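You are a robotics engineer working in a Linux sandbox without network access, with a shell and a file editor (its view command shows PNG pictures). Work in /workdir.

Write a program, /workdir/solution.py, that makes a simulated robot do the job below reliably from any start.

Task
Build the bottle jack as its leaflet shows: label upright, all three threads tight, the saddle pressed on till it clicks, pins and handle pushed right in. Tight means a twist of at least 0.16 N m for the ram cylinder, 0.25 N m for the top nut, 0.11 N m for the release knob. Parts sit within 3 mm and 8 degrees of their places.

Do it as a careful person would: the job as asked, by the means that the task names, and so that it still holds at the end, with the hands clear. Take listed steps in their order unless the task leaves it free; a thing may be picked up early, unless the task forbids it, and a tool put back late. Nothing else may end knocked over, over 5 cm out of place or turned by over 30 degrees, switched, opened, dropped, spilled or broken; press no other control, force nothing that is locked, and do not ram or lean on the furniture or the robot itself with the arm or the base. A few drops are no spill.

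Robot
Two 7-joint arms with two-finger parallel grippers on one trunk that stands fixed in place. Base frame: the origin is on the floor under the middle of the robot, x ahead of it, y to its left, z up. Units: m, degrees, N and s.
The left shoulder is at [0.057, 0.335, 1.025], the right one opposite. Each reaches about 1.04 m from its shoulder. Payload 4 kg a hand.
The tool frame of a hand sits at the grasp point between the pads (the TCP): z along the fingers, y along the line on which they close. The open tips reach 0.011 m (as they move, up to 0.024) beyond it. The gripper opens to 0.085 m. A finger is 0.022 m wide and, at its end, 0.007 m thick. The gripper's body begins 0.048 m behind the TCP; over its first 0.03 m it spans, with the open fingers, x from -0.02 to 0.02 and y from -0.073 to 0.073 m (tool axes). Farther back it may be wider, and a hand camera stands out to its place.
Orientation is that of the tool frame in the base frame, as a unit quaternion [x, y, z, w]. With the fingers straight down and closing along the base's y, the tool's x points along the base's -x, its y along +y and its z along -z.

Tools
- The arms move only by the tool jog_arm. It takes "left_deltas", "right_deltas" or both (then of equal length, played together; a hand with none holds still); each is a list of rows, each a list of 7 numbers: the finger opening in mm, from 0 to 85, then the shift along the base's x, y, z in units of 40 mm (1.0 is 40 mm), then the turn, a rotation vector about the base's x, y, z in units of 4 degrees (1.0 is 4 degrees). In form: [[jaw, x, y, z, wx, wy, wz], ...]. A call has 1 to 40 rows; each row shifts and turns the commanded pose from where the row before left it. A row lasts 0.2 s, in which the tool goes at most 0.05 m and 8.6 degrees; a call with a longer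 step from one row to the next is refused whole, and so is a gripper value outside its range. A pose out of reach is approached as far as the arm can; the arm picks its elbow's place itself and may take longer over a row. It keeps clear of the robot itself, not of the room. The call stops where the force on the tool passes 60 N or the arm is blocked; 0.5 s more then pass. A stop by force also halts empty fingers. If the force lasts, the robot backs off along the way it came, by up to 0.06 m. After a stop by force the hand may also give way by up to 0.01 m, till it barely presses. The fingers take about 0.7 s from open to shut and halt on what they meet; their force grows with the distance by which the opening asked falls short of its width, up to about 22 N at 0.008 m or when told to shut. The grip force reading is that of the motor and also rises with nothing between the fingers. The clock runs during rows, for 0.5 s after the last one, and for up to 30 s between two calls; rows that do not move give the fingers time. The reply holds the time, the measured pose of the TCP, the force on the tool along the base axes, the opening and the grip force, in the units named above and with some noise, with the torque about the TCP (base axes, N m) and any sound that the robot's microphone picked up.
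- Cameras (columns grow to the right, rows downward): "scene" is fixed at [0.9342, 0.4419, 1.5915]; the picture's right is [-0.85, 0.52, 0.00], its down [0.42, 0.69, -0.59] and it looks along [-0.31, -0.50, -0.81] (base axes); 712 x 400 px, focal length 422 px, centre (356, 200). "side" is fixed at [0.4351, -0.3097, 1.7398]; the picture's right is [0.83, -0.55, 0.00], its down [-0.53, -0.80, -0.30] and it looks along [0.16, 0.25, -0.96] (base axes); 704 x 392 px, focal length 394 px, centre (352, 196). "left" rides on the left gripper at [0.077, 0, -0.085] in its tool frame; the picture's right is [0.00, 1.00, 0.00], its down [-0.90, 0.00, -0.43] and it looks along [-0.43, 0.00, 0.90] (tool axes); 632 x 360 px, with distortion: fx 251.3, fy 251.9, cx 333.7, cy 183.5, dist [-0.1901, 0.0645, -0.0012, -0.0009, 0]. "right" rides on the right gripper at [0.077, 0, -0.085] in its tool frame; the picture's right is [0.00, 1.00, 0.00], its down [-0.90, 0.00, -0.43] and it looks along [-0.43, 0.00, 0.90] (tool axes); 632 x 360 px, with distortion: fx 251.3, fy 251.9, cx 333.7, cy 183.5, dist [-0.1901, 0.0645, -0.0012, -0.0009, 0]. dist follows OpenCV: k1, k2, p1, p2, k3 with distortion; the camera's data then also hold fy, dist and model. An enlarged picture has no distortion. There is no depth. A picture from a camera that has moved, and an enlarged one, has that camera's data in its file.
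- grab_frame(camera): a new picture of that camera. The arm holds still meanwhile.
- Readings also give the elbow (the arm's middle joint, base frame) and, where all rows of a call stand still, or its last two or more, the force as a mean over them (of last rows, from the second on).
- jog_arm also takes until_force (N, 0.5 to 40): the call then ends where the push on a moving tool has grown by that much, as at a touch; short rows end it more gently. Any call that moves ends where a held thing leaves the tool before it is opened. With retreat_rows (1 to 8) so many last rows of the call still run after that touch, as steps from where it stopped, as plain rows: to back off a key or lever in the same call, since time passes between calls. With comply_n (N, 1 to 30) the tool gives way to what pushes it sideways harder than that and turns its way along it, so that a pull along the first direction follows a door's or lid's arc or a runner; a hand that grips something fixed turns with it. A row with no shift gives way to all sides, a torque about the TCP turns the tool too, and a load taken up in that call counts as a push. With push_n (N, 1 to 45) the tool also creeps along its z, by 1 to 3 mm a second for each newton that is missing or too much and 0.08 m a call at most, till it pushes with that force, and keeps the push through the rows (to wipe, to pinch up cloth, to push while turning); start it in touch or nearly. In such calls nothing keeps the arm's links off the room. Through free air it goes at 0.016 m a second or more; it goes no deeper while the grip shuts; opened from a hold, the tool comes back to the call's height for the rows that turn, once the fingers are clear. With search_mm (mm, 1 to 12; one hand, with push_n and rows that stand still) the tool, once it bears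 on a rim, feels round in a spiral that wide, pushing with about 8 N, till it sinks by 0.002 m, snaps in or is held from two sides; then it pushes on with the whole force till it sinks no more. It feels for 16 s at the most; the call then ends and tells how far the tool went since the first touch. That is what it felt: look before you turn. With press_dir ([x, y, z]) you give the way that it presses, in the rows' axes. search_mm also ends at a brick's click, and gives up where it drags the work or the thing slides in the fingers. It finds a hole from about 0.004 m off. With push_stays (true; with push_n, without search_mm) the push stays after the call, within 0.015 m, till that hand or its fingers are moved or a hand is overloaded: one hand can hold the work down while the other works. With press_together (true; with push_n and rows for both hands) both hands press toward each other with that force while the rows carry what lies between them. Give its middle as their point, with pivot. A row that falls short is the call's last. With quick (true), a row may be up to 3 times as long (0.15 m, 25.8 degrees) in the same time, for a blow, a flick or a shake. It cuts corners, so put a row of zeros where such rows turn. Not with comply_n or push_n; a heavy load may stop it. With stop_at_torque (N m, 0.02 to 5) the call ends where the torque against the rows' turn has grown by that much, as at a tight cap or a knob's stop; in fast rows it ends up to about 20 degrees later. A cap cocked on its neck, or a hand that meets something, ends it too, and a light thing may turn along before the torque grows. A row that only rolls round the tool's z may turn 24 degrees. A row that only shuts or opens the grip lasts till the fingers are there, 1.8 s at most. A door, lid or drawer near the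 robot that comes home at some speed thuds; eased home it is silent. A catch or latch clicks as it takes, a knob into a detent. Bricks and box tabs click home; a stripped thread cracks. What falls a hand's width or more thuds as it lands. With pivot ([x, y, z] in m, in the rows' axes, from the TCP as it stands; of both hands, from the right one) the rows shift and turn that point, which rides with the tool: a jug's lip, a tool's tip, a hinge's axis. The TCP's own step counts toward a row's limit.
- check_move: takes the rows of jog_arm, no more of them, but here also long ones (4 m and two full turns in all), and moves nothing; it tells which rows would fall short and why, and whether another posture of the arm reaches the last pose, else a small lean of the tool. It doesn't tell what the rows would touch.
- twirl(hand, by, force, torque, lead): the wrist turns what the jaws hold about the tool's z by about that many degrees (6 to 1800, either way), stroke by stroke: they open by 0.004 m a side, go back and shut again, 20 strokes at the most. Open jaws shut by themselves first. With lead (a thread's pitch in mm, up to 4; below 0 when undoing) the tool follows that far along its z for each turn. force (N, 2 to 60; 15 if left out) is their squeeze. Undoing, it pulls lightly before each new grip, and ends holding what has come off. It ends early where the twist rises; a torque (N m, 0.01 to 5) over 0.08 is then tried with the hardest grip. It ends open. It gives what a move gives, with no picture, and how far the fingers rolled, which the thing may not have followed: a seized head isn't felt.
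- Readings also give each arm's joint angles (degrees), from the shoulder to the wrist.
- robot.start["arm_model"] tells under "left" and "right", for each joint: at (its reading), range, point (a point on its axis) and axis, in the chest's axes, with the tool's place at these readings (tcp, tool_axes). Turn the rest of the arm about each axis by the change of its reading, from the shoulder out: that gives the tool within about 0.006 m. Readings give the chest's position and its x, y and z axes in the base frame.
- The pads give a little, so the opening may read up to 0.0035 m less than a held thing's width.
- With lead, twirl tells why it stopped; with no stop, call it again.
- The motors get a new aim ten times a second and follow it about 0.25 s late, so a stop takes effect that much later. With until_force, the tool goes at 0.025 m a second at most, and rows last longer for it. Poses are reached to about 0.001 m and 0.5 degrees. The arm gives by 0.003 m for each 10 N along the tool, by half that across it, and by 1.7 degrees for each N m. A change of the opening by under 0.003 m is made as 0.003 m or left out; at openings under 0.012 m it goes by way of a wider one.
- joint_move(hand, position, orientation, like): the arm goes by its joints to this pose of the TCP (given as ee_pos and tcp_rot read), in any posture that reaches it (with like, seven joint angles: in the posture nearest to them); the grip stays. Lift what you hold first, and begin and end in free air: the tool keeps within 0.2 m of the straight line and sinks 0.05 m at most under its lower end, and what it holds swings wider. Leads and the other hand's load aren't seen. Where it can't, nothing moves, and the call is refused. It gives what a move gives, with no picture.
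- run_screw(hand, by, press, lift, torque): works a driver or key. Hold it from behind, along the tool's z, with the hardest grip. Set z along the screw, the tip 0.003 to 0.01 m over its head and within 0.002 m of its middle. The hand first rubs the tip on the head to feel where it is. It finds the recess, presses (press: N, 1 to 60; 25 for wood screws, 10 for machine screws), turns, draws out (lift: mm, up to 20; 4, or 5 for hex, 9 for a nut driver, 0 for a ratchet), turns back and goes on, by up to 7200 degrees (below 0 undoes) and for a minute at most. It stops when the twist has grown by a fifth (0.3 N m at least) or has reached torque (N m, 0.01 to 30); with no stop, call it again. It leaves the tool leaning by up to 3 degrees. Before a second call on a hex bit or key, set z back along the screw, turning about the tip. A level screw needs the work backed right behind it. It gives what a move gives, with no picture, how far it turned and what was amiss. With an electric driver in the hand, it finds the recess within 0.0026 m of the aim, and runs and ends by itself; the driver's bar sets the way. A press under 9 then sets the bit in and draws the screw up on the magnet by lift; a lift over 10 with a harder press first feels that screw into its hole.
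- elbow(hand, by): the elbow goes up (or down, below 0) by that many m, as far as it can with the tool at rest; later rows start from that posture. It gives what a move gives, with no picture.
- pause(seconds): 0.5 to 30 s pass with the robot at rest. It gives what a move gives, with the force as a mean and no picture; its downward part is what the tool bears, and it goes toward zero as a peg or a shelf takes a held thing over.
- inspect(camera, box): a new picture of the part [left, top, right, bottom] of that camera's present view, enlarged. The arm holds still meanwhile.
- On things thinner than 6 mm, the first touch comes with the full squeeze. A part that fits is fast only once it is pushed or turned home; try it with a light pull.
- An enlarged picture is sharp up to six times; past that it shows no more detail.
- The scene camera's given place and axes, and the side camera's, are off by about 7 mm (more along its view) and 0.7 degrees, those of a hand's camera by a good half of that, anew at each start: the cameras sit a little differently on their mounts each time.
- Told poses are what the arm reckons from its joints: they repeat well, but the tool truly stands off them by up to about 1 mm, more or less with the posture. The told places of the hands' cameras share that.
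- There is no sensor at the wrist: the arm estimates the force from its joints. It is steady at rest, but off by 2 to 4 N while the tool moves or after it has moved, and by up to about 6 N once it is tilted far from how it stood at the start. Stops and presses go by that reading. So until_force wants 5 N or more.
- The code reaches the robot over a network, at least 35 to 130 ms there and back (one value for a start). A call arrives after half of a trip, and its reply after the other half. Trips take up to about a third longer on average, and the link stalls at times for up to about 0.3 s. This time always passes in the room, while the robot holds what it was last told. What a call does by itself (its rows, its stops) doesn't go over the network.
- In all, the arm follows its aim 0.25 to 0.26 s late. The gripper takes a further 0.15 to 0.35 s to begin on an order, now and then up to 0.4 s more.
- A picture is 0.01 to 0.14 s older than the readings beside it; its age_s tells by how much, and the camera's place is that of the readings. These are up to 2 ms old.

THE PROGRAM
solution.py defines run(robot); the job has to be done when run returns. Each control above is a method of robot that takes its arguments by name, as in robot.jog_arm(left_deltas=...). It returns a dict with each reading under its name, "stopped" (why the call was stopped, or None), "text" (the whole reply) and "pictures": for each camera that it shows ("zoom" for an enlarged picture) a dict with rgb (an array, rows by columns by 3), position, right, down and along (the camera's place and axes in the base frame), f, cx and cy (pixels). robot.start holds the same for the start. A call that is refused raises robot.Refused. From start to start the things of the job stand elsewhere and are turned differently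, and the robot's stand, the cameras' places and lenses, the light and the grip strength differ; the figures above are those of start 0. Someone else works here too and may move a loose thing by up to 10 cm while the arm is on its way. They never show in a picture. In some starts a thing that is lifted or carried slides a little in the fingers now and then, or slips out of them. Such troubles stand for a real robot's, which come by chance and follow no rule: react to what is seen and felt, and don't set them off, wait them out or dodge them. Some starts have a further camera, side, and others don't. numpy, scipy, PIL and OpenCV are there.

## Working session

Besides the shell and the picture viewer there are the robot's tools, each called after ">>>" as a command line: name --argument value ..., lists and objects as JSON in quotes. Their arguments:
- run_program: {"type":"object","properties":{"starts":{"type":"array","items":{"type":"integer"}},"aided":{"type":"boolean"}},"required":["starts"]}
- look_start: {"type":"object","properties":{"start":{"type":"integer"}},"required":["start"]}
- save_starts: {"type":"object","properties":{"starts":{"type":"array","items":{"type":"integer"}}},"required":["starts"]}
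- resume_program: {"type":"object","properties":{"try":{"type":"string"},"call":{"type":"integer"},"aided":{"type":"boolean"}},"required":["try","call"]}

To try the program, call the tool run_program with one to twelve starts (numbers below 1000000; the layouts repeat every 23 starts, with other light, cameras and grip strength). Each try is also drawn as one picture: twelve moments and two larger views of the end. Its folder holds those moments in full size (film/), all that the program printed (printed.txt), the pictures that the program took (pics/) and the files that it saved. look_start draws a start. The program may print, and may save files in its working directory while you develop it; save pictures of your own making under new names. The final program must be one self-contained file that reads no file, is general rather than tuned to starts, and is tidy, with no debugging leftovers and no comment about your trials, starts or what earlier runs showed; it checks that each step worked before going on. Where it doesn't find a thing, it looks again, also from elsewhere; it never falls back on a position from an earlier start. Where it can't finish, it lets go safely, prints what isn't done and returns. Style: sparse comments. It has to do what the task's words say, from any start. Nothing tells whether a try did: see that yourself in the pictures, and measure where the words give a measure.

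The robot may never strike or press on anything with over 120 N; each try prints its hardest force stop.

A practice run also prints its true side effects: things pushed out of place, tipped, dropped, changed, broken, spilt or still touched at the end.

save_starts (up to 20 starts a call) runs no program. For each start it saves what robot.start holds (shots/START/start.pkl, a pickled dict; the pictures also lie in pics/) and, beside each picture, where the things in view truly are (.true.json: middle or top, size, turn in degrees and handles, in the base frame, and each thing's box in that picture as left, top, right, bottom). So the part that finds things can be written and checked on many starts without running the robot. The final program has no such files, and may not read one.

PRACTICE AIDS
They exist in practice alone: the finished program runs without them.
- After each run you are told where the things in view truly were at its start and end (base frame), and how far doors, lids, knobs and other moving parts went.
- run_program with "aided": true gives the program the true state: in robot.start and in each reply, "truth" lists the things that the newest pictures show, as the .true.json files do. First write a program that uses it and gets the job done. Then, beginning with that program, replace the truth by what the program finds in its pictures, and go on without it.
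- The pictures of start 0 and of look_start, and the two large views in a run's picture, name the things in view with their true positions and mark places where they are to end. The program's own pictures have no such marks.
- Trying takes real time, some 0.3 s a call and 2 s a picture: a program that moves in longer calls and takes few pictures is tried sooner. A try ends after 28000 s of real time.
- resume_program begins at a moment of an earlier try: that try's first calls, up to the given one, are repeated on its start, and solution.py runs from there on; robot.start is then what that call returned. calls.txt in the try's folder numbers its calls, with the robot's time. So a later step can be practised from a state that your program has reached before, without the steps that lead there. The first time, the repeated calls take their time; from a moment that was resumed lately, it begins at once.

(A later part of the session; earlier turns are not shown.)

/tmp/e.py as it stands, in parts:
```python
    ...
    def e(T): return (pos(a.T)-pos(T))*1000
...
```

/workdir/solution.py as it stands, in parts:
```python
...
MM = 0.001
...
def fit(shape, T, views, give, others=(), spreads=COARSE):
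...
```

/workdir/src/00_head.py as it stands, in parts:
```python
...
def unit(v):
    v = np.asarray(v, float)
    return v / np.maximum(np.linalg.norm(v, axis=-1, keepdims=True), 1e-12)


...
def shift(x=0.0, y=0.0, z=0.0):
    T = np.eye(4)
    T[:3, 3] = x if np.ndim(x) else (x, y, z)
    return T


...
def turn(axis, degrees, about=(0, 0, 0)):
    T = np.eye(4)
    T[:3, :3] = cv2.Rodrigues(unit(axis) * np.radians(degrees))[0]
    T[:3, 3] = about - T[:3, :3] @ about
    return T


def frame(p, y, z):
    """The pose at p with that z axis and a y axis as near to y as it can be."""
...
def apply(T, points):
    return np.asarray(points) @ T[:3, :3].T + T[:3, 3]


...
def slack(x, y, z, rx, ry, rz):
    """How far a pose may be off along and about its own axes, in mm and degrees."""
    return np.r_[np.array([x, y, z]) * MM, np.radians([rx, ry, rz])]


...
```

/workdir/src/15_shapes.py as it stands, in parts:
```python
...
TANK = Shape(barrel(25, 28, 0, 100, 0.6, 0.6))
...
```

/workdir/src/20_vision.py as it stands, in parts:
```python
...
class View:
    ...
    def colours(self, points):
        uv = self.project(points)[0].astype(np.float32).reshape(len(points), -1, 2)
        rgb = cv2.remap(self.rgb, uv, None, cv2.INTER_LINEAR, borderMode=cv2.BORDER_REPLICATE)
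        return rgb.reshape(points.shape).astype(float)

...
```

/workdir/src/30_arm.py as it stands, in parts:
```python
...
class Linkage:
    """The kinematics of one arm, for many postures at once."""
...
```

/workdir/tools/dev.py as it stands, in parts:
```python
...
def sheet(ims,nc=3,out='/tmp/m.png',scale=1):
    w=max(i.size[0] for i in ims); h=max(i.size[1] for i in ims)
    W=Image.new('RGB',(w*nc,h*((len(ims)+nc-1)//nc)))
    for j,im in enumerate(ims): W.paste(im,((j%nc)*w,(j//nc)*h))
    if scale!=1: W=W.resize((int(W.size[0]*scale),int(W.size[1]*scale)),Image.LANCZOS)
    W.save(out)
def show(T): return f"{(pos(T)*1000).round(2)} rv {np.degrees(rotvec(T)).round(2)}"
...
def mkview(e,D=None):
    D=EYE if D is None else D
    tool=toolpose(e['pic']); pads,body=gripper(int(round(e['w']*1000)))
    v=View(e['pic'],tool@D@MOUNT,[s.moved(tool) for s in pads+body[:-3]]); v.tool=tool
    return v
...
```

```bash
cd /workdir; cat src/30_arm.py; cat tools/dev.py; cat /tmp/t.py; cat tools/zm.py tools/pr.sh
```

```text
# ---------------------------------------------------------------- the arms

class Trouble(Exception):
    """A step went wrong in a way that calls for a fresh look and another try."""


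def zyz(R, sign):
    return np.c_[np.arctan2(sign * R[:, 1, 2], sign * R[:, 0, 2]), sign * np.arccos(np.clip(R[:, 2, 2], -1, 1)),
                 np.arctan2(sign * R[:, 2, 1], -sign * R[:, 2, 0])]


class Linkage:
    """The kinematics of one arm, for many postures at once."""
    SWIVELS = np.radians([0, -15, 15, -35, 35, -60, 60])
    NEAREST, FARTHEST = 0.27, 0.722

    def __init__(self, model, chest):
        self.zero, self.range = np.array(model["at"]), np.array(model["range"])
        self.points, self.axes = apply(chest, model["point"]), unit(model["axis"]) @ chest[:3, :3].T
        self.tool = chest @ frame(model["tcp"], *model["tool_axes"][1:])
        (tool,), (points,), (axes,) = self.forward(np.zeros(7))
        self.signs, self.upright = np.sign(axes @ (Y + Z)), tool[:3, :3]
        self.shoulder = np.r_[points[0, :2], points[1, 2]]
        self.upper, self.lower, self.hand = np.diff([*points[1::2, 2], tool[2, 3]])

    def forward(self, q):
        """The tool's poses, and the points and directions of the joints' axes."""
        angles = np.radians(np.atleast_2d(q) - self.zero)
        T, points, axes = np.tile(EYE, (len(angles), 1, 1)), [], []
        for point, axis, a in zip(self.points, self.axes, angles.T):
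            points.append(T[:, :3, :3] @ point + T[:, :3, 3])
            axes.append(T[:, :3, :3] @ axis)
            step = np.tile(EYE, (len(angles), 1, 1))
            step[:, :3, :3] = Rotation.from_rotvec(np.outer(a, axis)).as_matrix()
            step[:, :3, 3] = point - step[:, :3, :3] @ point
            T = T @ step
        return T @ self.tool, np.stack(points, 1), np.stack(axes, 1)

    def wrist(self, T):
        return T[..., :3, 3] - self.hand * T[..., :3, 2] - self.shoulder

    def reach(self, T):
        return np.linalg.norm(self.wrist(T), axis=-1)

    def ideal(self, T, swivel, flip):
        """The closed solution for an arm whose axes meet in the shoulder and in the wrist."""
        n = unit(self.wrist(T))
        d = np.clip(self.reach(T), 0.15, self.upper + self.lower - 1e-4)
        up = unit(Z - n * n[:, 2:])
        out = np.cos(swivel)[:, None] * up + np.sin(swivel)[:, None] * np.cross(n, up)
        lift = np.arccos((self.upper ** 2 + d ** 2 - self.lower ** 2) / (2 * self.upper * d))[:, None]
        bend = np.arccos((d ** 2 - self.upper ** 2 - self.lower ** 2) / (2 * self.upper * self.lower))
        x, z = np.sin(lift) * n - np.cos(lift) * out, np.cos(lift) * n + np.sin(lift) * out
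        upper = np.stack([x, np.cross(z, x), z], 2)
        lower = upper @ Rotation.from_rotvec(np.outer(bend, Y)).as_matrix()
        hand = lower.transpose(0, 2, 1) @ T[:, :3, :3] @ self.upright.T
        lean = np.where((z[:, :2] * n[:, :2]).sum(1) < 0, -1, 1)
        return np.degrees(np.c_[zyz(upper, lean), bend, zyz(hand, flip)]) * self.signs

    def postures(self, poses):
        """The ways to take the tool through these poses with one kind of posture, and the strain of each."""
        swivel, flip = (a.ravel() for a in np.meshgrid(self.SWIVELS, (1, -1)))
        wanted = np.tile(poses, (len(swivel), 1, 1))
        aim = wanted.copy()
        for _ in range(3):
            q = self.ideal(aim, np.repeat(swivel, len(poses)), np.repeat(flip, len(poses)))
            miss = wanted[:, :3, 3] - self.forward(q)[0][:, :3, 3]
            aim[:, :3, 3] += miss
        q = q.reshape(len(swivel), len(poses), 7)
        room = np.minimum(q - self.range[:, 0], self.range[:, 1] - q).min((1, 2))
        smooth = np.abs(np.diff(q, axis=1)).max((1, 2), initial=0) < 45
        ok = (np.abs(miss).reshape(len(q), -1).max(1) < 3 * MM) & (room > 8) & smooth
        straight = np.maximum(20 - np.abs(q[:, :, 1::2]), 0).max((1, 2))
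        strain = np.abs(swivel) + np.maximum(25 - room, 0) / 12 + straight / 10
        return q[ok], strain[ok]

    def bones(self, points):
        ends = points[:, [1, 3, 5, 6]]
        return np.concatenate([np.linspace(ends[:, k], ends[:, k + 1], 7, axis=1) for k in range(3)], 1)

    def raised(self, q, by):
        for _ in range(4):
            (tool,), (points,), (axes,) = self.forward(q)
            J = np.r_[np.cross(axes, pos(tool) - points).T, 0.15 * axes.T]
            q = q + np.degrees(J.T @ np.linalg.solve(J @ J.T + 0.004 * np.eye(6), np.r_[by / 4, 0, 0, 0]))
        return np.clip(q, self.range[:, 0] + 5, self.range[:, 1] - 5)


class Arm:
    """One arm with its gripper and camera. The opening is in mm; aim is the pose last commanded."""

    def __init__(self, robot, name):
        start = robot.start
        self.robot, self.name, self.side = robot, name, 1 if name == "left" else -1
        self.linkage = Linkage(start["arm_model"][name], frame(start["chest position"], *start["chest axes"][1:]))
        self.lens, self.mount = start["pictures"][name], MOUNT
        self.load, self.held = None, EYE
        self.read(start)
        self.aim, self.jaw = self.T, min(self.opening, 85)

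    def read(self, reply):
        self.T = shift(reply[f"{self.name}_ee_pos"])
        self.T[:3, :3] = Rotation.from_quat(reply[f"{self.name}_tcp_rot"]).as_matrix()
        self.q = np.array(reply[f"{self.name}_joint angles"])
        self.opening, self.squeeze = reply[f"{self.name}_opening"] / MM, reply[f"{self.name}_grip_force"]
        self.force = np.array(reply[f"{self.name}_contact_force"])
        self.stop, self.text = reply["stopped"] or "", reply["text"]

    def order(self, control, aim, **arguments):
        try:
            self.read(getattr(self.robot, control)(**arguments))
        except self.robot.Refused as refusal:
            raise Trouble(f"{control} was refused: {refusal}") from None
        self.aim = self.T if self.stop or aim is None else aim
        if self.load and ("left the tool" in self.stop or self.opening < 3):
            part, self.load = self.load, None
            part.T, part.lost = self.T @ self.held, True
            raise Trouble(f"the {part.name} slipped out of the fingers")

    def jog(self, rows, aim, **options):
        rows = [[float(self.jaw), *map(float, row)] for row in rows]
        self.order("jog_arm", aim, **{f"{self.name}_deltas": rows}, **options)

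    def grip(self, opening):
        self.jaw = min(opening, 85)
        self.jog([np.zeros(6)], self.aim)

    def move(self, T, step=20 * MM, touch=None):
        """Goes straight to T and tells whether it got there; with touch it stops at that force."""
        way, swing = pos(T) - pos(self.aim), np.degrees(rotvec(T[:3, :3] @ self.aim[:3, :3].T))
        count = int(np.clip(np.ceil(max(norm(way) / step, norm(swing) / 6)), 1, 40))
        self.jog([np.r_[way / 0.04, swing / 4] / count] * count, T, **({"until_force": touch} if touch else {}))
        return not self.stop

    def settle(self, T, within=0.3 * MM):
        """Works off what friction in the joints leaves over."""
        for _ in range(5):
            distance, turned = apart(self.T, T)
            if distance < within and turned < 0.5:
                return
            aim = T @ inv(self.T) @ self.aim if turned > 0.25 else shift(pos(T) - pos(self.T)) @ self.aim
            if apart(aim, T)[0] > 3 * MM or not self.move(aim, touch=8):
                return

    def swing(self, q, T=None):
        """Goes to the posture q by the joints, in pieces short enough to keep to that line."""
        stops = np.linspace(self.q, q, int(np.abs(q - self.q).max() / 45) + 2)[1:]
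        poses = list(self.linkage.forward(stops)[0])
        for like, pose in zip(stops, poses if T is None else poses[:-1] + [T]):
            self.order("joint_move", pose, hand=self.name, position=pos(pose).tolist(),
                       orientation=Rotation.from_matrix(pose[:3, :3]).as_quat().tolist(), like=like.tolist())
            if self.stop:
                raise Trouble(f"the {self.name} arm {self.stop}")

    def fingers(self):
        pads, body = gripper(int(round(self.opening)))
        return [s.moved(self.T) for s in pads + body[:-3]]

    def bulk(self):
        (tool,), (points,), _ = self.linkage.forward(self.q)
        ends = [points[1], points[3], points[5], apply(tool, Z * 0.02)]
        return [tube(0, radius, -20, norm(b - a) / MM + 20, frame(a, unit(b - a)[[1, 2, 0]] * (1, -1, 2), b - a))
                for a, b, radius in zip(ends, ends[1:], (60, 55, 110))]

    def pixels(self, points):
        c = apply(inv(self.T @ self.mount), points)
        xy = np.clip(c[:, :2] / np.maximum(c[:, 2:], 0.01), -2, 2)
        r2, (k1, k2) = (xy ** 2).sum(1, keepdims=True), self.lens["dist"][:2]
        return xy * (1 + k1 * r2 + k2 * r2 ** 2) * self.lens["f"] + (self.lens["cx"], self.lens["cy"])

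    def shoot(self, points, border=8):
        """An enlarged picture that holds these points, as far as the camera sees them."""
        size = np.array(self.lens["rgb"].shape[1::-1])
        uv = np.clip(self.pixels(points), 0, size)
        half = size / 2 * np.clip(((np.ptp(uv, axis=0) + 2 * border) / size).max(), 1 / 6, 1)
        middle = np.clip((uv.min(0) + uv.max(0)) / 2, half, size - half)
        box = [int(round(v)) for v in (*(middle - half), *(middle + half))]
        picture = self.robot.inspect(camera=self.name, box=box)["pictures"]["zoom"]
        self.T = frame(pos(self.T), *(camera_pose(picture) @ inv(MOUNT))[:3, 1:3].T)
        return View(picture, self.T @ self.mount, self.fingers())

    def calibrate(self):
        """Finds how the camera truly sits on the hand from the pads in its pictures."""
        to_camera, shots = inv(MOUNT), []
        for opening in (85, 45, 12):
            self.grip(opening)
            edges = pad_faces(self.opening)
            view = self.shoot(apply(self.T, edges.at), 22)
            view.T = EYE
            edges = Edges(apply(to_camera, edges.at), edges.along @ MOUNT[:3, :3], edges.weight)
            shots.append((view, edges, [apply(to_camera, p) for p in pad_patches(self.opening)]))
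        ticks = np.arange(-10, 10.1, 0.8) * MM
        shifts = np.stack(np.meshgrid(ticks, ticks, ticks[::2]), -1).reshape(-1, 3)
        contrast = sum(sign * np.log(view.colours(shifts[:, None] + patch).mean(2) + 30).mean(1)
                       for view, _, patches in shots for sign, patch in zip((1, -1), patches))
        found = solve(lambda T, spread: [match(view, T, edges, spread) for view, edges, _ in shots],
                      shift(shifts[contrast.argmax()]), slack(3, 3, 3, 0.35, 0.35, 0.35), (0.8, 0.5, 0.3, 0.2, 0.15))
        self.mount = MOUNT @ inv(found.T)
        return found.score > 0.4
import sys,glob,pickle,numpy as np
from PIL import Image,ImageDraw
np.set_printoptions(precision=3, suppress=True, linewidth=200)
for f in sorted(glob.glob('/workdir/src/[0-8]*.py')): exec(compile(open(f).read(),f,'exec'))
def overlay(view,items,k=1,crop=None,text=''):
    im=Image.fromarray(view.rgb).resize((view.size[0]*k,view.size[1]*k),Image.BICUBIC); d=ImageDraw.Draw(im)
    for it in items:
        T,e=it[1],it[0]
        if isinstance(e,Shape): e=e.seen(T,view.eye,view.screens+list(it[2] if len(it)>2 else []))
        uv=(view.project(apply(T,e.at))[0]+0.5)*k
        for u,v in uv: d.rectangle([u-1,v-1,u,v],fill=(0,255,0))
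    if crop: im=im.crop([c*k for c in crop])
    if view.size[0]==632: im=im.rotate(180)
    ImageDraw.Draw(im).text((3,3),text,fill=(255,255,0))
    return im
def sheet(ims,nc=3,out='/tmp/m.png',scale=1):
    w=max(i.size[0] for i in ims); h=max(i.size[1] for i in ims)
    W=Image.new('RGB',(w*nc,h*((len(ims)+nc-1)//nc)))
    for j,im in enumerate(ims): W.paste(im,((j%nc)*w,(j//nc)*h))
    if scale!=1: W=W.resize((int(W.size[0]*scale),int(W.size[1]*scale)),Image.LANCZOS)
    W.save(out)
def show(T): return f"{(pos(T)*1000).round(2)} rv {np.degrees(rotvec(T)).round(2)}"
from scipy.optimize import least_squares
def toolpose(pic): return camera_pose(pic)@inv(MOUNT)
def mkview(e,D=None):
    D=EYE if D is None else D
    tool=toolpose(e['pic']); pads,body=gripper(int(round(e['w']*1000)))
    v=View(e['pic'],tool@D@MOUNT,[s.moved(tool) for s in pads+body[:-3]]); v.tool=tool
    return v
import builtins
def dimfit(build,P,free,T,views,give,cam=False,spreads=(2,1.2,.7,.4,.25,.2),others=(),eps=0.3,D=None,quiet=False):
    """free dims + pose (+ camera correction) + per-picture shift"""
    P=dict(P); D=EYE.copy() if D is None else D; T0=T.copy(); P0=dict(P)
    groups={}; gi=[groups.setdefault(tuple(np.round(pos(v.tool),3)),len(groups)) for v in views]
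    E=np.zeros((len(groups),3))
    for sp in np.repeat(spreads,2):
        sh=build(**P); rows=[]; rhs=[]; ws=[]
        dd=[]
        for k in free:
            for h in (0.003,-0.003):
                s2=build(**{**P,k:P[k]+h})
                if len(s2.at)==len(sh.at): break
            dd.append((s2.at-sh.at)/h)
        index={tuple(a):i for i,a in enumerate(np.c_[sh.at,sh.along])}
        n=6+len(free)+6+3*len(groups); sc=[]
        for v,g in zip(views,gi):
            if cam: v.T=v.tool@D@MOUNT
            base=v.T.copy(); v.T=shift(E[g])@v.T
            e=sh.seen(T,v.eye,[*v.screens,*others]); ins=v.lay(T,e)[4]
            J,off,w,sure=match(v,T,e,sp*MM); v.T=base
            if not len(off): continue
            ids=np.array([index[tuple(a)] for a in np.c_[e.at,e.along][ins]])
            A=np.zeros((len(off),n)); A[:,:6]=J
            for j,d in enumerate(dd): A[:,6+j]=(J[:,:3]*d[ids]).sum(1)
            if cam:
                M=inv(v.tool@D)@T; pl=J[:,:3]@M[:3,:3].T; at=apply(M,e.at[ins]); A[:,6+len(free):12+len(free)]=-np.c_[pl,np.cross(at,pl)]
            A[:,12+len(free)+3*g:15+len(free)+3*g]=-J[:,:3]@T[:3,:3].T
            rows.append(A); rhs.append(off); ws.append(w*sure/(6*MM*(sp*MM)**2)); sc.append(w@sure/w.sum())
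        A=np.vstack(rows); b=np.concatenate(rhs); w=np.concatenate(ws)
        pr=1/np.r_[np.maximum(give,1e-6),[3.]*len(free),slack(4,4,4,.5,.5,.5),[eps*MM]*E.size]**2
        x0=np.r_[twist_of(inv(T0)@T),[P[k]-P0[k] for k in free],twist_of(D),E.ravel()]
        H=A.T@(A*w[:,None])+np.diag(pr); x=np.linalg.solve(H,A.T@(w*b)-pr*x0)
        T=T@from_twist(x[:6])
        for j,k in enumerate(free): P[k]+=x[6+j]
        if cam: D=D@from_twist(x[6+len(free):12+len(free)])
        E+=x[12+len(free):].reshape(-1,3)
    sd=np.sqrt(np.diag(np.linalg.inv(H)))
    if not quiet:
        print('T',show(T),'score',np.round(sc,2)); print('  ',' '.join(f"{k}={P[k]:.2f}({sd[6+j]:.2f})" for j,k in enumerate(free)))
        if cam: print('D',show(D),'\nE',(E*1000).round(2).tolist())
    return P,T,D
def sift_calib(es,eps=0.25):
    sift=cv2.SIFT_create(contrastThreshold=0.008,enable_precise_upscale=True); F=[]; groups={}
    for e in es:
        v=mkview(e); g=cv2.cvtColor(v.rgb,cv2.COLOR_RGB2GRAY)
        k,d=sift.detectAndCompute(g,None); uv=np.array([p.pt for p in k]); sz=np.array([p.size for p in k])
        ray=unit(np.c_[(uv-v.centre)/v.f,np.ones(len(uv))])
        ok=~hidden(v.eye+ray@v.T[:3,:3].T*0.3,v.eye,v.screens)&(sz/v.f<0.02)
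        d=np.sqrt(d/d.sum(1,keepdims=True))
        F.append((groups.setdefault(tuple(np.round(pos(v.tool),3)),len(groups)),v.tool,ray[ok]@MOUNT[:3,:3].T,d[ok]))
    M=[]
    for i,a in enumerate(F):
        for b in F[:i]:
            if a[0]==b[0]: continue
            s=a[3]@b[3].T; j=s.argmax(1); o=np.sort(s,1); good=(np.sqrt(2-2*o[:,-1].clip(0,1))<0.8*np.sqrt(2-2*o[:,-2].clip(0,1)))&(s.argmax(0)[j]==np.arange(len(j)))
            for k in np.flatnonzero(good): M.append((a[0],b[0],a[1],b[1],a[2][k],b[2][j[k]]))
    ga,gb,Ta,Tb,ra,rb=map(np.array,zip(*M)); n=len(groups)
    def res(x,full=False):
        D=from_twist(x[:6]); E=x[6:].reshape(-1,3); c=apply(D,pos(MOUNT))
        def f(T,r,g): return T[:,:3,:3]@c+T[:,:3,3]+E[g], np.einsum('nij,nj->ni',T[:,:3,:3],r@D[:3,:3].T)
        (oa,da),(ob,db)=f(Ta,ra,ga),f(Tb,rb,gb); nn=unit(np.cross(da,db))
        r=((oa-ob)*nn).sum(1)
        if full:
            t=(np.cross(ob-oa,db)*nn).sum(1)/np.linalg.norm(np.cross(da,db),axis=1); return r,oa+da*t[:,None]
        return r
    x=np.zeros(6+3*n); pr=np.r_[slack(4,4,4,.5,.5,.5),[eps*MM]*(3*n)]
    for s in (6,3,1.5,.7,.4,.25,.2,.2):
        r,Pt=res(x,True); w=((Pt[:,2]>0.72)&(Pt[:,2]<1.05))/(1+(r/(s*MM))**2)/(s*MM)
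        o=least_squares(lambda x:np.r_[res(x)*w,x/pr],x,x_scale=pr); x=o.x
    r,Pt=res(x,True); inl=abs(r)<0.5*MM
    sd=np.sqrt(np.diag(np.linalg.inv(o.jac.T@o.jac)))
    print('matches',len(r),'inl',inl.sum(),'rms',r[inl].std()*1000,'D',show(from_twist(x[:6])),'sd',sd[:3]*1000,np.degrees(sd[3:6])); print('E',(x[6:]*1000).round(2).reshape(-1,3).tolist())
    z=Pt[inl][:,2]; print('z hist',[(round(b,4),c) for c,b in zip(*np.histogram(z,np.arange(.73,.765,.001))) if c>8])
    return from_twist(x[:6])
def rectify(v,T,ext,ppm=8,grid=5,text=''):
    """picture of the plane z=0 of T; ext=(x0,x1,y0,y1) mm; x to the right, y up"""
    x0,x1,y0,y1=ext; xs=x0+(np.arange(int((x1-x0)*ppm))+.5)/ppm; ys=y1-(np.arange(int((y1-y0)*ppm))+.5)/ppm
    G=np.stack([*np.meshgrid(xs,ys),np.zeros((len(ys),len(xs)))],-1)*MM
    uv=v.project(apply(T,G))[0].astype(np.float32)
    im=Image.fromarray(cv2.remap(v.rgb,uv,None,cv2.INTER_CUBIC)); d=ImageDraw.Draw(im)
    for x in np.arange(np.ceil(x0/grid)*grid,x1,grid):
        for y in np.arange(np.ceil(y0/grid)*grid,y1,grid):
            u,w=(x-x0)*ppm-.5,(y1-y)*ppm-.5; d.line([u-2,w,u+2,w],fill=(0,255,0)); d.line([u,w-2,u,w+2],fill=(0,255,0))
        if x%(2*grid)==0: d.text(((x-x0)*ppm-5,im.size[1]-11),f'{x:.0f}',fill=(0,255,255))
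    for y in np.arange(np.ceil(y0/grid/2)*grid*2,y1,grid*2): d.text((1,(y1-y)*ppm-6),f'{y:.0f}',fill=(0,255,255))
    d.text((25,2),text,fill=(255,255,0))
    return im
def sweep(views,T,rs,zs,n=72):
    a=np.arange(n)*2*np.pi/n; R,Zs,A=np.meshgrid(rs,zs,a); acc=np.zeros(R.shape[:2]); cnt=np.zeros(R.shape[:2])
    P=apply(T,np.stack([R*np.cos(A),R*np.sin(A),Zs],-1)*MM); Tn=np.stack([-np.sin(A),np.cos(A),0*A],-1)@T[:3,:3].T
    for v in views:
        uv=v.project(P)[0]; t=unit(v.project(P+Tn*1e-4)[0]-uv); ins=v.inside(uv)
        m=uv.reshape(len(zs),-1,2).astype(np.float32)
        gx,gy=(cv2.remap(g,m,None,cv2.INTER_LINEAR).reshape(*R.shape,3) for g in v.slopes(0))
        ac=np.linalg.norm(gx*t[...,1:]-gy*t[...,:1],axis=-1); al=np.linalg.norm(gx*t[...,:1]+gy*t[...,1:],axis=-1)
        s=np.sqrt(np.maximum(ac-4*al,0)); acc+=(s*ins).sum(-1); cnt+=ins.sum(-1)
    return acc/np.maximum(cnt,20)
def profile(views,T,rr,zr,search=2,ppm=12,text='',top=10):
    from scipy.ndimage import maximum_filter
    rs=np.arange(*rr,0.4); zs=np.arange(*zr,0.5)
    for st in ((search/2,search/4,.2,.1) if search else ()):
        c=[(np.sort(sweep(views,T@mm(x*st,y*st),rs,zs,36).ravel())[-6:].mean(),x,y) for x in(-1,0,1) for y in(-1,0,1)]
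        _,x,y=max(c); T=T@mm(x*st,y*st)
    rs=np.arange(*rr,0.1); zs=np.arange(*zr,0.2); S=sweep(views,T,rs,zs)
    pk=np.argwhere((S==maximum_filter(S,(7,7)))&(S>0.4*S.max())); pk=sorted(pk,key=lambda p:-S[tuple(p)])[:top]
    print(text,(pos(T)*1000).round(2),' '.join(f"({rs[j]:.1f},{zs[i]:.1f}):{S[i,j]:.1f}" for i,j in sorted(pk,key=lambda p:-p[1])))
    im=cv2.applyColorMap((S[::-1]/S.max()*255).astype(np.uint8),cv2.COLORMAP_INFERNO)[...,::-1]
    im=Image.fromarray(im).resize((int((rr[1]-rr[0])*ppm),int((zr[1]-zr[0])*ppm)),Image.BILINEAR); d=ImageDraw.Draw(im)
    for r in range(int(np.ceil(rr[0]/5)*5),int(rr[1]),5):
        d.text(((r-rr[0])*ppm,im.size[1]-11),str(r),fill=(0,255,255))
        for z in range(int(np.ceil(zr[0]/5)*5),int(zr[1]),5): d.point(((r-rr[0])*ppm,(zr[1]-z)*ppm),fill=(0,255,0)); d.text((0,(zr[1]-z)*ppm-5),str(z),fill=(0,255,255))
    d.text((25,2),text,fill=(255,255,0))
    return im
def load_survey(run):
    d=pickle.load(open(f'{run}/survey.pkl','rb')); vs=[]
    for n in('left','right'):
        e=d[n]; pads,body=gripper(85)
        v=View(dict(rgb=e['rgb'],f=e['f'],cx=e['centre'][0]+.5,cy=e['centre'][1]+.5),e['T'],[s.moved(e['tool']) for s in pads+body[:-3]]); v.blank=e['blank']; vs.append(v)
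    return vs,d['truth']
import sys; sys.path.insert(0,'tools')
from dev import *
import time
def rest(sh,R,z=0.74):
    c=apply(R,sh.centre); return shift(-c[0],-c[1],z-apply(R,sh.hull)[:,2].min())@R
for r in sys.argv[1:]:
    vs,tr=load_survey(r)
    for name,sh,R,per in (('base',BASE,EYE,360),('board',SEAL_BOARD,EYE,360),('board',PUMP_BOARD,EYE,360),('tank',TANK,EYE,0),('cylinder',CYLINDER,ALONG_X,180),('lever',LEVER,EYE,360),('nut',NUT,EYE,60),('knob',KNOB,EYE,0),('saddle',SADDLE,EYE,0)):
        t=time.time(); b=hunt(sh,[rest(sh,R)],vs,(0.34,-0.55),(0.92,0.46),[per],5); t1=time.time()-t
        o=[]
        for s,T in b:
            g=np.abs(T[2,:3]); f=fit(sh,T,vs,slack(*(3-2.5*g),*(0.1+3*g*(per>0))),spreads=(2,1.2,.8))
            c=apply(f.T,sh.centre); d=min(norm((c-x['centre'])[:2]) for x in tr if name in x['name']) if any(name in x['name'] for x in tr) else -1
            o.append(f"{s:.2f}/{f.score:.2f}{'*%.1f'%(d*1000) if d<0.006 else ''}")
        print(f'{name:9}{t1:.1f}s',' '.join(o))
import sys,glob
from PIL import Image, ImageDraw
run=sorted(glob.glob('runs/*_start*'))[-1] if sys.argv[1]=='-' else glob.glob(f'runs/{sys.argv[1]}_*')[0]
fs=[f for f in sorted(glob.glob(run+'/pics/*.png')) if not f.split('/')[-1].startswith('000') and ('side' not in f or len(sys.argv)>4)]
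if len(sys.argv)>2: fs=eval('fs['+sys.argv[2]+']')
nc=int(sys.argv[3]) if len(sys.argv)>3 else 3
W=Image.new('RGB',(632*nc,360*((len(fs)+nc-1)//nc)))
for j,f in enumerate(fs):
    im=Image.open(f).convert('RGB')
    im=im.rotate(180) if im.size[0]==632 else im.resize((632,360))
    ImageDraw.Draw(im).text((3,3),f.split('/')[-1],fill=(255,255,0))
    W.paste(im,((j%nc)*632,(j//nc)*360))
W.save('/tmp/m.png'); print(run,len(fs))
f=$(ls -d /workdir/runs/*_start* | tail -1)
cut -c1-${1:-260} $f/printed.txt | sed -E 's/stopped in row ([0-9]+) \((left|right) hand\): the /r\1 /; s/; the commanded pose[^]]*\]/]/; s/force on the tool changed by as much as was asked/touch/; s/stopped: the twist at the wrist//'
```

View /workdir/start0/pics/000_scene.png

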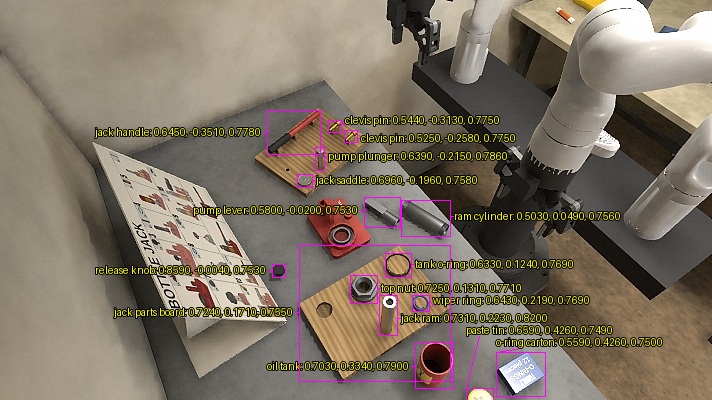

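```bash
cd /workdir; cat /tmp/e.py; ls runs | tr '\n' ' '; ls shots/0 shots/0/pics; cat tools/lay.py; python3 tools/lay.py | cut -c1-260
```

```text
def run(robot):
    np.set_printoptions(precision=1,suppress=True,linewidth=200); rng=np.random.default_rng(1)
    a=Arm(robot,'right')
    T0=frame([0.62,-0.05,0.98],Y,[0,0,-1]); q,st=a.linkage.postures([T0]); i=(st+np.abs(q[:,0]-a.q).sum(1)/200).argmin(); a.swing(q[i,0],T0)
    def e(T): return (pos(a.T)-pos(T))*1000
    print('rest',[e(T0) for _ in range(6) if a.grip(85) is None])
    for ax in (X,Y,Z):
        o=[]
        for k in range(1,11): a.move(shift(ax*k*0.0003)@T0); o.append(e(T0))
        print('steps',ax); print(np.array(o).T); a.move(mm(0,0,20)@T0); a.move(T0)
    for L,step,touch in ((3,1,None),(3,20,None),(8,2,None),(8,20,None),(8,2,8),(20,4,8),(20,20,None)):
        o=[]
        for k in range(6):
            T=mm(*rng.uniform(-2,2,2),0)@T0; a.move(mm(0,0,L)@T); a.move(T,step*MM,touch); o.append(e(T))
        o=np.array(o); print('down',L,step,touch,'mean',o.mean(0),'sd',o.std(0).round(2).tolist(),'x',o[:,0],'y',o[:,1])
002_start0 003_start0 004_start0 005_start0 006_start15 007_start14 008_start14 009_start14 010_start14 011_start14 012_start14 013_start14 014_start14 015_start14 016_start0 017_start0 018_start0 019_start14 020_start14 021_start14 022_start14 023_start14 024_start14 025_start14 026_start14 027_start14 028_start14 029_start14 030_start14 031_start14 032_start14 033_start14 034_start14 035_start14 036_start14 037_start14 038_start14 039_start14 040_start14 041_start14 042_start14 043_start14 044_start14 045_start0 045_start14 046_start0 shots/0:
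pics
start.pkl

shots/0/pics:
000_left.json
000_left.png
000_left.true.json
000_right.json
000_right.png
000_right.true.json
000_scene.json
000_scene.png
000_scene.true.json
000_side.json
000_side.png
000_side.true.json
import json,glob,pickle
import numpy as np
T={}
for s in range(20):
    d={}
    for f in glob.glob(f'shots/{s}/pics/*.true.json'):
        for t in json.load(open(f))['things']:
            d[(t['name'],tuple(t['centre']))]=t
    T[s]=d
names=sorted({k[0] for d in T.values() for k in d})
print(names)
for n in names:
    if n in('paste tin','o-ring carton'): continue
    print(n)
    out=[]
    for s in T:
        for k,t in T[s].items():
            if k[0]==n: out.append(f"{s}:{t['centre']} y{t['yaw']:.0f} t{t['tilt']}".replace(', ',','))
    print('  ', [t['size'] for d in T.values() for k,t in d.items() if k[0]==n][0], ' | '.join(out))
for s in range(20):
    d=pickle.load(open(f'shots/{s}/start.pkl','rb'))
    print(s,list(d['pictures']),d['chest position'],d['left_ee_pos'],d['right_ee_pos'],d['pictures']['left']['f'],d['pictures']['left']['rgb'].shape,d['pictures']['left'].get('dist'))
['clevis pin', 'jack base', 'jack handle', 'jack parts board', 'jack ram', 'jack saddle', 'o-ring carton', 'oil tank', 'paste tin', 'pump lever', 'pump plunger', 'ram cylinder', 'release knob', 'tank o-ring', 'top nut', 'wiper ring']
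clevis pin
   [0.016, 0.04, 0.016] 0:[0.525,-0.258,0.775] y-71 t0 | 0:[0.544,-0.313,0.775] y-71 t0 | 1:[0.509,-0.296,0.775] y-83 t0 | 1:[0.516,-0.353,0.775] y-83 t0 | 2:[0.419,-0.213,0.775] y-80 t0 | 2:[0.429,-0.27,0.775] y-80 t0 | 3:[0.496,-0.143,0.775] y-104 t0 | 3:[0.
jack base
   [0.142, 0.1, 0.096] 4:[0.589,-0.04,0.788] y-90 t0 | 5:[0.689,-0.09,0.788] y-90 t0 | 6:[0.689,0.01,0.788] y-90 t0 | 7:[0.689,-0.09,0.788] y-90 t0 | 8:[0.589,0.01,0.788] y-90 t0 | 9:[0.689,-0.04,0.788] y-90 t0 | 10:[0.689,-0.04,0.788] y-90 t0 | 11:[0.639,-0.0
jack handle
   [0.19, 0.02, 0.02] 0:[0.645,-0.351,0.778] y19 t4 | 1:[0.608,-0.411,0.778] y7 t4 | 2:[0.523,-0.323,0.778] y10 t4 | 3:[0.547,-0.286,0.778] y-14 t4 | 4:[0.595,-0.38,0.778] y-6 t4 | 5:[0.655,-0.431,0.778] y7 t4 | 6:[0.662,-0.25,0.778] y-1 t4 | 7:[0.701,-0.405,0
jack parts board
   [0.176, 0.26, 0.03] 0:[0.724,0.171,0.755] y-89 t0 | 1:[0.574,0.141,0.755] y-90 t0 | 1:[0.6,-0.347,0.759] y-83 t0 | 2:[0.509,0.265,0.755] y-90 t0 | 2:[0.512,-0.26,0.759] y-80 t0 | 3:[0.563,-0.224,0.759] y-104 t0 | 3:[0.601,0.228,0.755] y-86 t0 | 4:[0.533,0.2
jack ram
   [0.024, 0.024, 0.149] 0:[0.731,0.223,0.82] y-89 t0 | 1:[0.582,0.193,0.82] y-90 t0 | 2:[0.516,0.317,0.82] y-90 t0 | 3:[0.605,0.281,0.82] y-86 t0 | 4:[0.53,0.253,0.82] y-78 t0 | 5:[0.628,0.161,0.82] y-80 t0 | 6:[0.657,0.277,0.82] y-100 t0 | 7:[0.726,0.222,0.8
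jack saddle
   [0.036, 0.036, 0.02] 0:[0.696,-0.196,0.758] y-71 t0 | 1:[0.688,-0.269,0.758] y-83 t0 | 2:[0.699,-0.195,0.75] y-156 t0 | 3:[0.71,-0.056,0.75] y171 t0 | 4:[0.705,-0.261,0.758] y-96 t0 | 5:[0.79,-0.141,0.75] y49 t0 | 6:[0.808,-0.019,0.75] y-83 t0 | 7:[0.777,-0
oil tank
   [0.056, 0.056, 0.1] 0:[0.703,0.334,0.79] y72 t0 | 1:[0.69,-0.12,0.79] y-2 t0 | 2:[0.597,0.308,0.808] y-90 t0 | 3:[0.625,0.386,0.79] y-123 t0 | 4:[0.712,0.039,0.79] y175 t0 | 5:[0.708,0.285,0.79] y152 t0 | 6:[0.854,0.278,0.79] y-95 t0 | 7:[0.791,0.175,0.808]
pump lever
   [0.096, 0.021, 0.025] 0:[0.58,-0.02,0.753] y108 t0 | 1:[0.416,-0.133,0.753] y113 t0 | 2:[0.377,-0.037,0.753] y77 t0 | 3:[0.705,0.038,0.753] y-56 t0 | 4:[0.581,-0.282,0.771] y-96 t0 | 5:[0.619,-0.338,0.771] y-83 t0 | 6:[0.639,-0.154,0.771] y-91 t0 | 7:[0.662
pump plunger
   [0.02, 0.014, 0.08] 0:[0.639,-0.215,0.786] y-71 t0 | 1:[0.629,-0.276,0.786] y-83 t0 | 2:[0.538,-0.188,0.786] y-80 t0 | 3:[0.615,-0.169,0.786] y-104 t0 | 4:[0.646,-0.254,0.786] y-96 t0 | 5:[0.677,-0.296,0.786] y-83 t0 | 6:[0.702,-0.12,0.786] y-91 t0 | 7:[0.7
ram cylinder
   [0.032, 0.032, 0.118] 0:[0.503,0.049,0.756] y-70 t90 | 1:[0.672,-0.017,0.756] y-56 t90 | 2:[0.465,0.106,0.756] y10 t90 | 3:[0.437,0.054,0.756] y-136 t90 | 4:[0.404,-0.051,0.756] y-177 t90 | 5:[0.565,0.265,0.756] y164 t90 | 6:[0.577,0.006,0.756] y58 t90 | 7:
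release knob
   [0.026, 0.026, 0.027] 0:[0.859,-0.004,0.753] y-24 t0 | 1:[0.672,-0.192,0.753] y-62 t0 | 2:[0.714,-0.123,0.753] y-145 t0 | 3:[0.426,-0.056,0.753] y135 t0 | 4:[0.685,-0.128,0.753] y163 t0 | 5:[0.539,-0.143,0.753] y-26 t0 | 6:[0.761,-0.183,0.76] y-91 t0 | 7:[0
tank o-ring
   [0.058, 0.058, 0.006] 0:[0.633,0.124,0.769] y-89 t0 | 1:[0.482,0.096,0.769] y-90 t0 | 2:[0.417,0.22,0.769] y-90 t0 | 3:[0.512,0.177,0.769] y-86 t0 | 4:[0.453,0.137,0.769] y-78 t0 | 5:[0.546,0.048,0.769] y-80 t0 | 6:[0.541,0.2,0.769] y-100 t0 | 7:[0.592,0.18
top nut
   [0.057, 0.057, 0.026] 0:[0.725,0.131,0.771] y-89 t0 | 1:[0.558,0.287,0.753] y10 t0 | 2:[0.457,-0.068,0.753] y98 t0 | 3:[0.604,0.188,0.771] y-86 t0 | 4:[0.4,0.038,0.753] y-19 t0 | 5:[0.636,0.069,0.771] y-80 t0 | 6:[0.478,-0.049,0.753] y-98 t0 | 7:[0.581,-0.0
wiper ring
   [0.035, 0.035, 0.006] 0:[0.643,0.219,0.769] y-89 t0 | 1:[0.494,0.191,0.769] y-90 t0 | 2:[0.429,0.315,0.769] y-90 t0 | 3:[0.518,0.273,0.769] y-86 t0 | 4:[0.444,0.232,0.769] y-78 t0 | 5:[0.542,0.144,0.769] y-80 t0 | 6:[0.57,0.291,0.769] y-100 t0 | 7:[0.647,0.
0 ['scene', 'right', 'left', 'side'] [-0.0, 0.0001, 1.0248] [0.4856, 0.2439, 1.014] [0.4284, -0.1663, 1.0613] 251.3 (360, 632, 3) [-0.1901  0.0645 -0.0012 -0.0009  0.    ]
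1 ['scene', 'right', 'left', 'side'] [0.0004, -0.0, 1.0247] [0.4998, 0.213, 0.9907] [0.5328, -0.331, 1.0075] 251.3 (360, 632, 3) [-0.1901  0.0645 -0.0012 -0.0009  0.    ]
2 ['scene', 'right', 'left', 'side'] [0.0003, -0.0, 1.0249] [0.4753, 0.2633, 1.0165] [0.4421, -0.1268, 1.042] 251.3 (360, 632, 3) [-0.1901  0.0645 -0.0012 -0.0009  0.    ]
3 ['scene', 'right', 'left', 'side'] [-0.0001, 0.0, 1.025] [0.5323, 0.3311, 0.9984] [0.5016, -0.2084, 1.006] 251.3 (360, 632, 3) [-0.1901  0.0645 -0.0012 -0.0009  0.    ]
4 ['scene', 'right', 'left', 'side'] [-0.0, 0.0, 1.0248] [0.5131, 0.178, 1.0202] [0.4289, -0.1654, 1.0909] 251.3 (360, 632, 3) [-0.1901  0.0645 -0.0012 -0.0009  0.    ]
5 ['scene', 'right', 'left', 'side'] [-0.0001, -0.0, 1.0248] [0.4409, 0.1319, 1.0605] [0.4893, -0.237, 1.0595] 251.3 (360, 632, 3) [-0.1901  0.0645 -0.0012 -0.0009  0.    ]
6 ['scene', 'right', 'left', 'side'] [-0.0, 0.0001, 1.0248] [0.5039, 0.2034, 1.0479] [0.4299, -0.1632, 1.0835] 251.3 (360, 632, 3) [-0.1901  0.0645 -0.0012 -0.0009  0.    ]
7 ['scene', 'right', 'left', 'side'] [-0.0, -0.0001, 1.0247] [0.4508, 0.0924, 1.0493] [0.5003, -0.2124, 1.0523] 251.3 (360, 632, 3) [-0.1901  0.0645 -0.0012 -0.0009  0.    ]
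8 ['scene', 'right', 'left', 'side'] [0.0001, -0.0001, 1.0248] [0.5119, 0.3619, 1.0375] [0.5161, -0.1689, 0.9895] 251.3 (360, 632, 3) [-0.1901  0.0645 -0.0012 -0.0009  0.    ]
9 ['scene', 'right', 'left', 'side'] [-0.0002, 0.0001, 1.0249] [0.4938, 0.2273, 1.0586] [0.4455, -0.1168, 1.0486] 251.3 (360, 632, 3) [-0.1901  0.0645 -0.0012 -0.0009  0.    ]
10 ['scene', 'right', 'left', 'side'] [-0.0001, -0.0, 1.0248] [0.5009, 0.2106, 1.0533] [0.5256, -0.1377, 0.9875] 251.3 (360, 632, 3) [-0.1901  0.0645 -0.0012 -0.0009  0.    ]
11 ['scene', 'right', 'left', 'side'] [-0.0001, 0.0001, 1.0249] [0.4485, 0.1025, 1.0883] [0.4695, -0.2739, 1.0929] 251.3 (360, 632, 3) [-0.1901  0.0645 -0.0012 -0.0009  0.    ]
12 ['scene', 'right', 'left', 'side'] [0.0, 0.0002, 1.0249] [0.4896, 0.2353, 1.0699] [0.4989, -0.215, 1.0051] 251.3 (360, 632, 3) [-0.1901  0.0645 -0.0012 -0.0009  0.    ]
13 ['scene', 'right', 'left', 'side'] [-0.0001, 0.0, 1.0245] [0.4439, 0.1193, 1.0486] [0.5446, -0.3553, 1.013] 251.3 (360, 632, 3) [-0.1901  0.0645 -0.0012 -0.0009  0.    ]
14 ['scene', 'right', 'left', 'side'] [-0.0002, 0.0, 1.0248] [0.5052, 0.2006, 0.9872] [0.4973, -0.2186, 1.0082] 251.3 (360, 632, 3) [-0.1901  0.0645 -0.0012 -0.0009  0.    ]
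15 ['scene', 'right', 'left', 'side'] [-0.0, -0.0, 1.0248] [0.4526, 0.0826, 1.032] [0.4568, -0.2947, 1.0457] 251.3 (360, 632, 3) [-0.1901  0.0645 -0.0012 -0.0009  0.    ]
16 ['scene', 'right', 'left', 'side'] [0.0, -0.0, 1.0247] [0.514, 0.1762, 0.9844] [0.4321, -0.1568, 1.0794] 251.3 (360, 632, 3) [-0.1901  0.0645 -0.0012 -0.0009  0.    ]
17 ['scene', 'right', 'left', 'side'] [0.0, -0.0001, 1.0248] [0.497, 0.2188, 1.0558] [0.4326, -0.1558, 1.0866] 251.3 (360, 632, 3) [-0.1901  0.0645 -0.0012 -0.0009  0.    ]
18 ['scene', 'right', 'left', 'side'] [0.0001, 0.0, 1.0249] [0.5218, 0.15, 1.012] [0.4619, -0.2872, 1.0542] 251.3 (360, 632, 3) [-0.1901  0.0645 -0.0012 -0.0009  0.    ]
19 ['scene', 'right', 'left', 'side'] [0.0001, 0.0002, 1.0246] [0.4409, 0.3176, 1.0727] [0.5266, -0.1335, 0.991] 251.3 (360, 632, 3) [-0.1901  0.0645 -0.0012 -0.0009  0.    ]
```

```bash
cd /workdir; cat > /tmp/a.py <<'E'
import sys; sys.path.insert(0,'tools')
from dev import *
s=pickle.load(open('shots/0/start.pkl','rb'))
print(s['arm_model']['left']['range'], s['arm_model']['right']['range'], list(s))
L=Linkage(s['arm_model']['left'],frame(s['chest position'],*s['chest axes'][1:])); print(L.upper,L.lower,L.hand,L.shoulder)
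import json
for k in range(20):
    d={}
    for f in glob.glob(f'shots/{k}/pics/*.true.json'):
        for t in json.load(open(f))['things']: d[(t['name'],tuple(t['centre']))]=t
    print(k,[(t['yaw'],t['tilt']) for t in d.values() if t['name']=='oil tank'],sum(1 for t in d.values()),end='; ')
log=pickle.load(open('runs/007_start14/log.pkl','rb')); print(type(log),len(log)); e=log[0] if isinstance(log,list) else None; print(e.keys()); print([x.get('tag',x.get('name')) for x in log])
E
python3 /tmp/a.py; ls runs/045_start14 runs/045_start14/pics | head -50; tail -30 runs/045_start14/calls.txt | cut -c1-200 | head -8
```

```text
[[-175.0, 175.0], [-126.0, 126.0], [-175.0, 175.0], [2.0, 145.0], [-175.0, 175.0], [-117.0, 117.0], [-175.0, 175.0]] [[-175.0, 175.0], [-126.0, 126.0], [-175.0, 175.0], [2.0, 145.0], [-175.0, 175.0], [-117.0, 117.0], [-175.0, 175.0]] ['stopped', 'text', 'clock', 'left_ee_pos', 'left_tcp_rot', 'left_contact_force', 'left_ft_torque', 'left_opening', 'left_grip_force', 'left_joint angles', 'left_elbow', 'right_ee_pos', 'right_tcp_rot', 'right_contact_force', 'right_ft_torque', 'right_opening', 'right_grip_force', 'right_joint angles', 'right_elbow', 'chest position', 'chest axes', 'pictures', 'arm_model']
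0.420713455902451 0.31438581909396013 0.3095005792166756 [0.06  0.33  1.025]
0 [(72.0, 0)] 16; 1 [(-2.0, 0)] 16; 2 [(-90.0, 0)] 16; 3 [(-123.0, 0)] 16; 4 [(175.0, 0)] 16; 5 [(152.0, 0)] 16; 6 [(-95.0, 0)] 16; 7 [(-118.0, 0)] 16; 8 [(-179.0, 0)] 16; 9 [(-170.0, 0)] 16; 10 [(-90.0, 0)] 16; 11 [(-170.0, 0)] 16; 12 [(142.0, 0)] 16; 13 [(-56.0, 0)] 16; 14 [(-44.0, 0)] 16; 15 [(-110.0, 0)] 16; 16 [(-152.0, 0)] 16; 17 [(-92.0, 0)] 16; 18 [(4.0, 0)] 16; 19 [(0.0, 0)] 16; <class 'list'> 69
dict_keys(['tag', 'hand', 'p', 'R', 'w', 'q', 'pic'])
['pads', 'pads', 'pads', 'pads', 'pads', 'pads', 'pads', 'pads', 'base', 'socket', 'knob', 'cyl', 'tank', 'base', 'socket', 'knob', 'cyl', 'tank', 'base', 'socket', 'knob', 'cyl', 'tank', 'base', 'socket', 'knob', 'cyl', 'tank', 'base', 'socket', 'knob', 'cyl', 'tank', 'board2', 'plunger', 'saddle', 'pins', 'handle', 'nut', 'board2', 'plunger', 'saddle', 'pins', 'handle', 'nut', 'board2', 'plunger', 'saddle', 'pins', 'handle', 'nut', 'board1', 'ram', 'ramtop', 'oring', 'wiper', 'board1', 'ram', 'ramtop', 'oring', 'wiper', 'board1', 'ram', 'ramtop', 'oring', 'wiper', 'lever', 'lever', 'lever']
runs/045_start14:
calls.txt
film
film.png
pics
printed.txt
solution.py
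survey.pkl

runs/045_start14/pics:
000_left.json
000_left.png
000_right.json
000_right.png
000_scene.json
000_scene.png
000_side.json
000_side.png
002_zoom.json
002_zoom.png
004_zoom.json
004_zoom.png
006_zoom.json
006_zoom.png
011_zoom.json
011_zoom.png
013_zoom.json
013_zoom.png
016_zoom.json
016_zoom.png
019_zoom.json
019_zoom.png
020_zoom.json
020_zoom.png
021_zoom.json
021_zoom.png
022_zoom.json
022_zoom.png
023_zoom.json
023_zoom.png
024_zoom.json
024_zoom.png
025_zoom.json
025_zoom.png
026_zoom.json
026_zoom.png
027_zoom.json
027_zoom.png
028_zoom.json
028_zoom.png
23 17.1 s inspect
24 17.2 s inspect
25 17.4 s inspect
26 18.3 s inspect
27 18.4 s inspect
28 18.5 s inspect
29 18.7 s inspect
30 18.8 s inspect
```

```bash
cd /workdir; cat > /tmp/a.py <<'E'
import sys; sys.path.insert(0,'tools')
from dev import *
import json
log=pickle.load(open('runs/007_start14/log.pkl','rb')); D=pickle.load(open('/tmp/D14.pkl','rb')); print(type(D))
t=[t for f in glob.glob('shots/14/pics/*.true.json') for t in json.load(open(f))['things'] if t['name']=='oil tank'][0]; print(t)
ims=[]
T0=shift(*t['centre'][:2],0.74)@turn(Z,t['yaw']+90)
def unwrap(v,T):
    a,z=np.meshgrid(np.radians(np.arange(0,360,0.4)),np.arange(100,0,-0.4))
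    n=np.stack([np.cos(a),np.sin(a),0*a],-1); P=apply(T,n*0.028+z[...,None]*Z*MM)
    c=v.colours(P); ok=((n@T[:3,:3].T)*unit(v.eye-P)).sum(-1)>0.1
    return Image.fromarray((c*ok[...,None]).astype(np.uint8))
for e in log:
    if e['tag']=='tank':
        v=mkview(e,D[e['hand']] if isinstance(D,dict) else D); f=fit(TANK,T0,[v],slack(3,3,.3,.1,.1,0)); print(e['hand'],v.eye,f.score,show(f.T)); ims.append(unwrap(v,f.T))
sheet(ims,2)
E
python3 /tmp/a.py
```

```text
<class 'dict'>
{'name': 'oil tank', 'centre': [0.697, 0.04, 0.79], 'size': [0.056, 0.056, 0.1], 'yaw': -44.0, 'tilt': 0, 'foot_top_z': [0.74, 0.84], 'box': [326, 98, 349, 133]}
right [ 0.503 -0.042  1.04 ] 0.7280759409549263 [697.11  40.72 739.67] rv [-0.05  0.05 46.  ]
right [ 0.37  -0.042  0.944] 0.6955184359458655 [697.65  40.87 739.7 ] rv [ 0.03  0.12 46.  ]
right [0.585 0.045 1.04 ] 0.7116674174472599 [697.42  40.36 740.  ] rv [ 0.03  0.01 46.  ]
right [ 0.674 -0.036  1.04 ] 0.6656908597720745 [696.89  40.41 739.79] rv [-0.1   0.11 46.  ]
right [0.468 0.077 0.995] 0.7088965901385872 [697.34  40.46 739.48] rv [ 0.09  0.03 46.  ]
```

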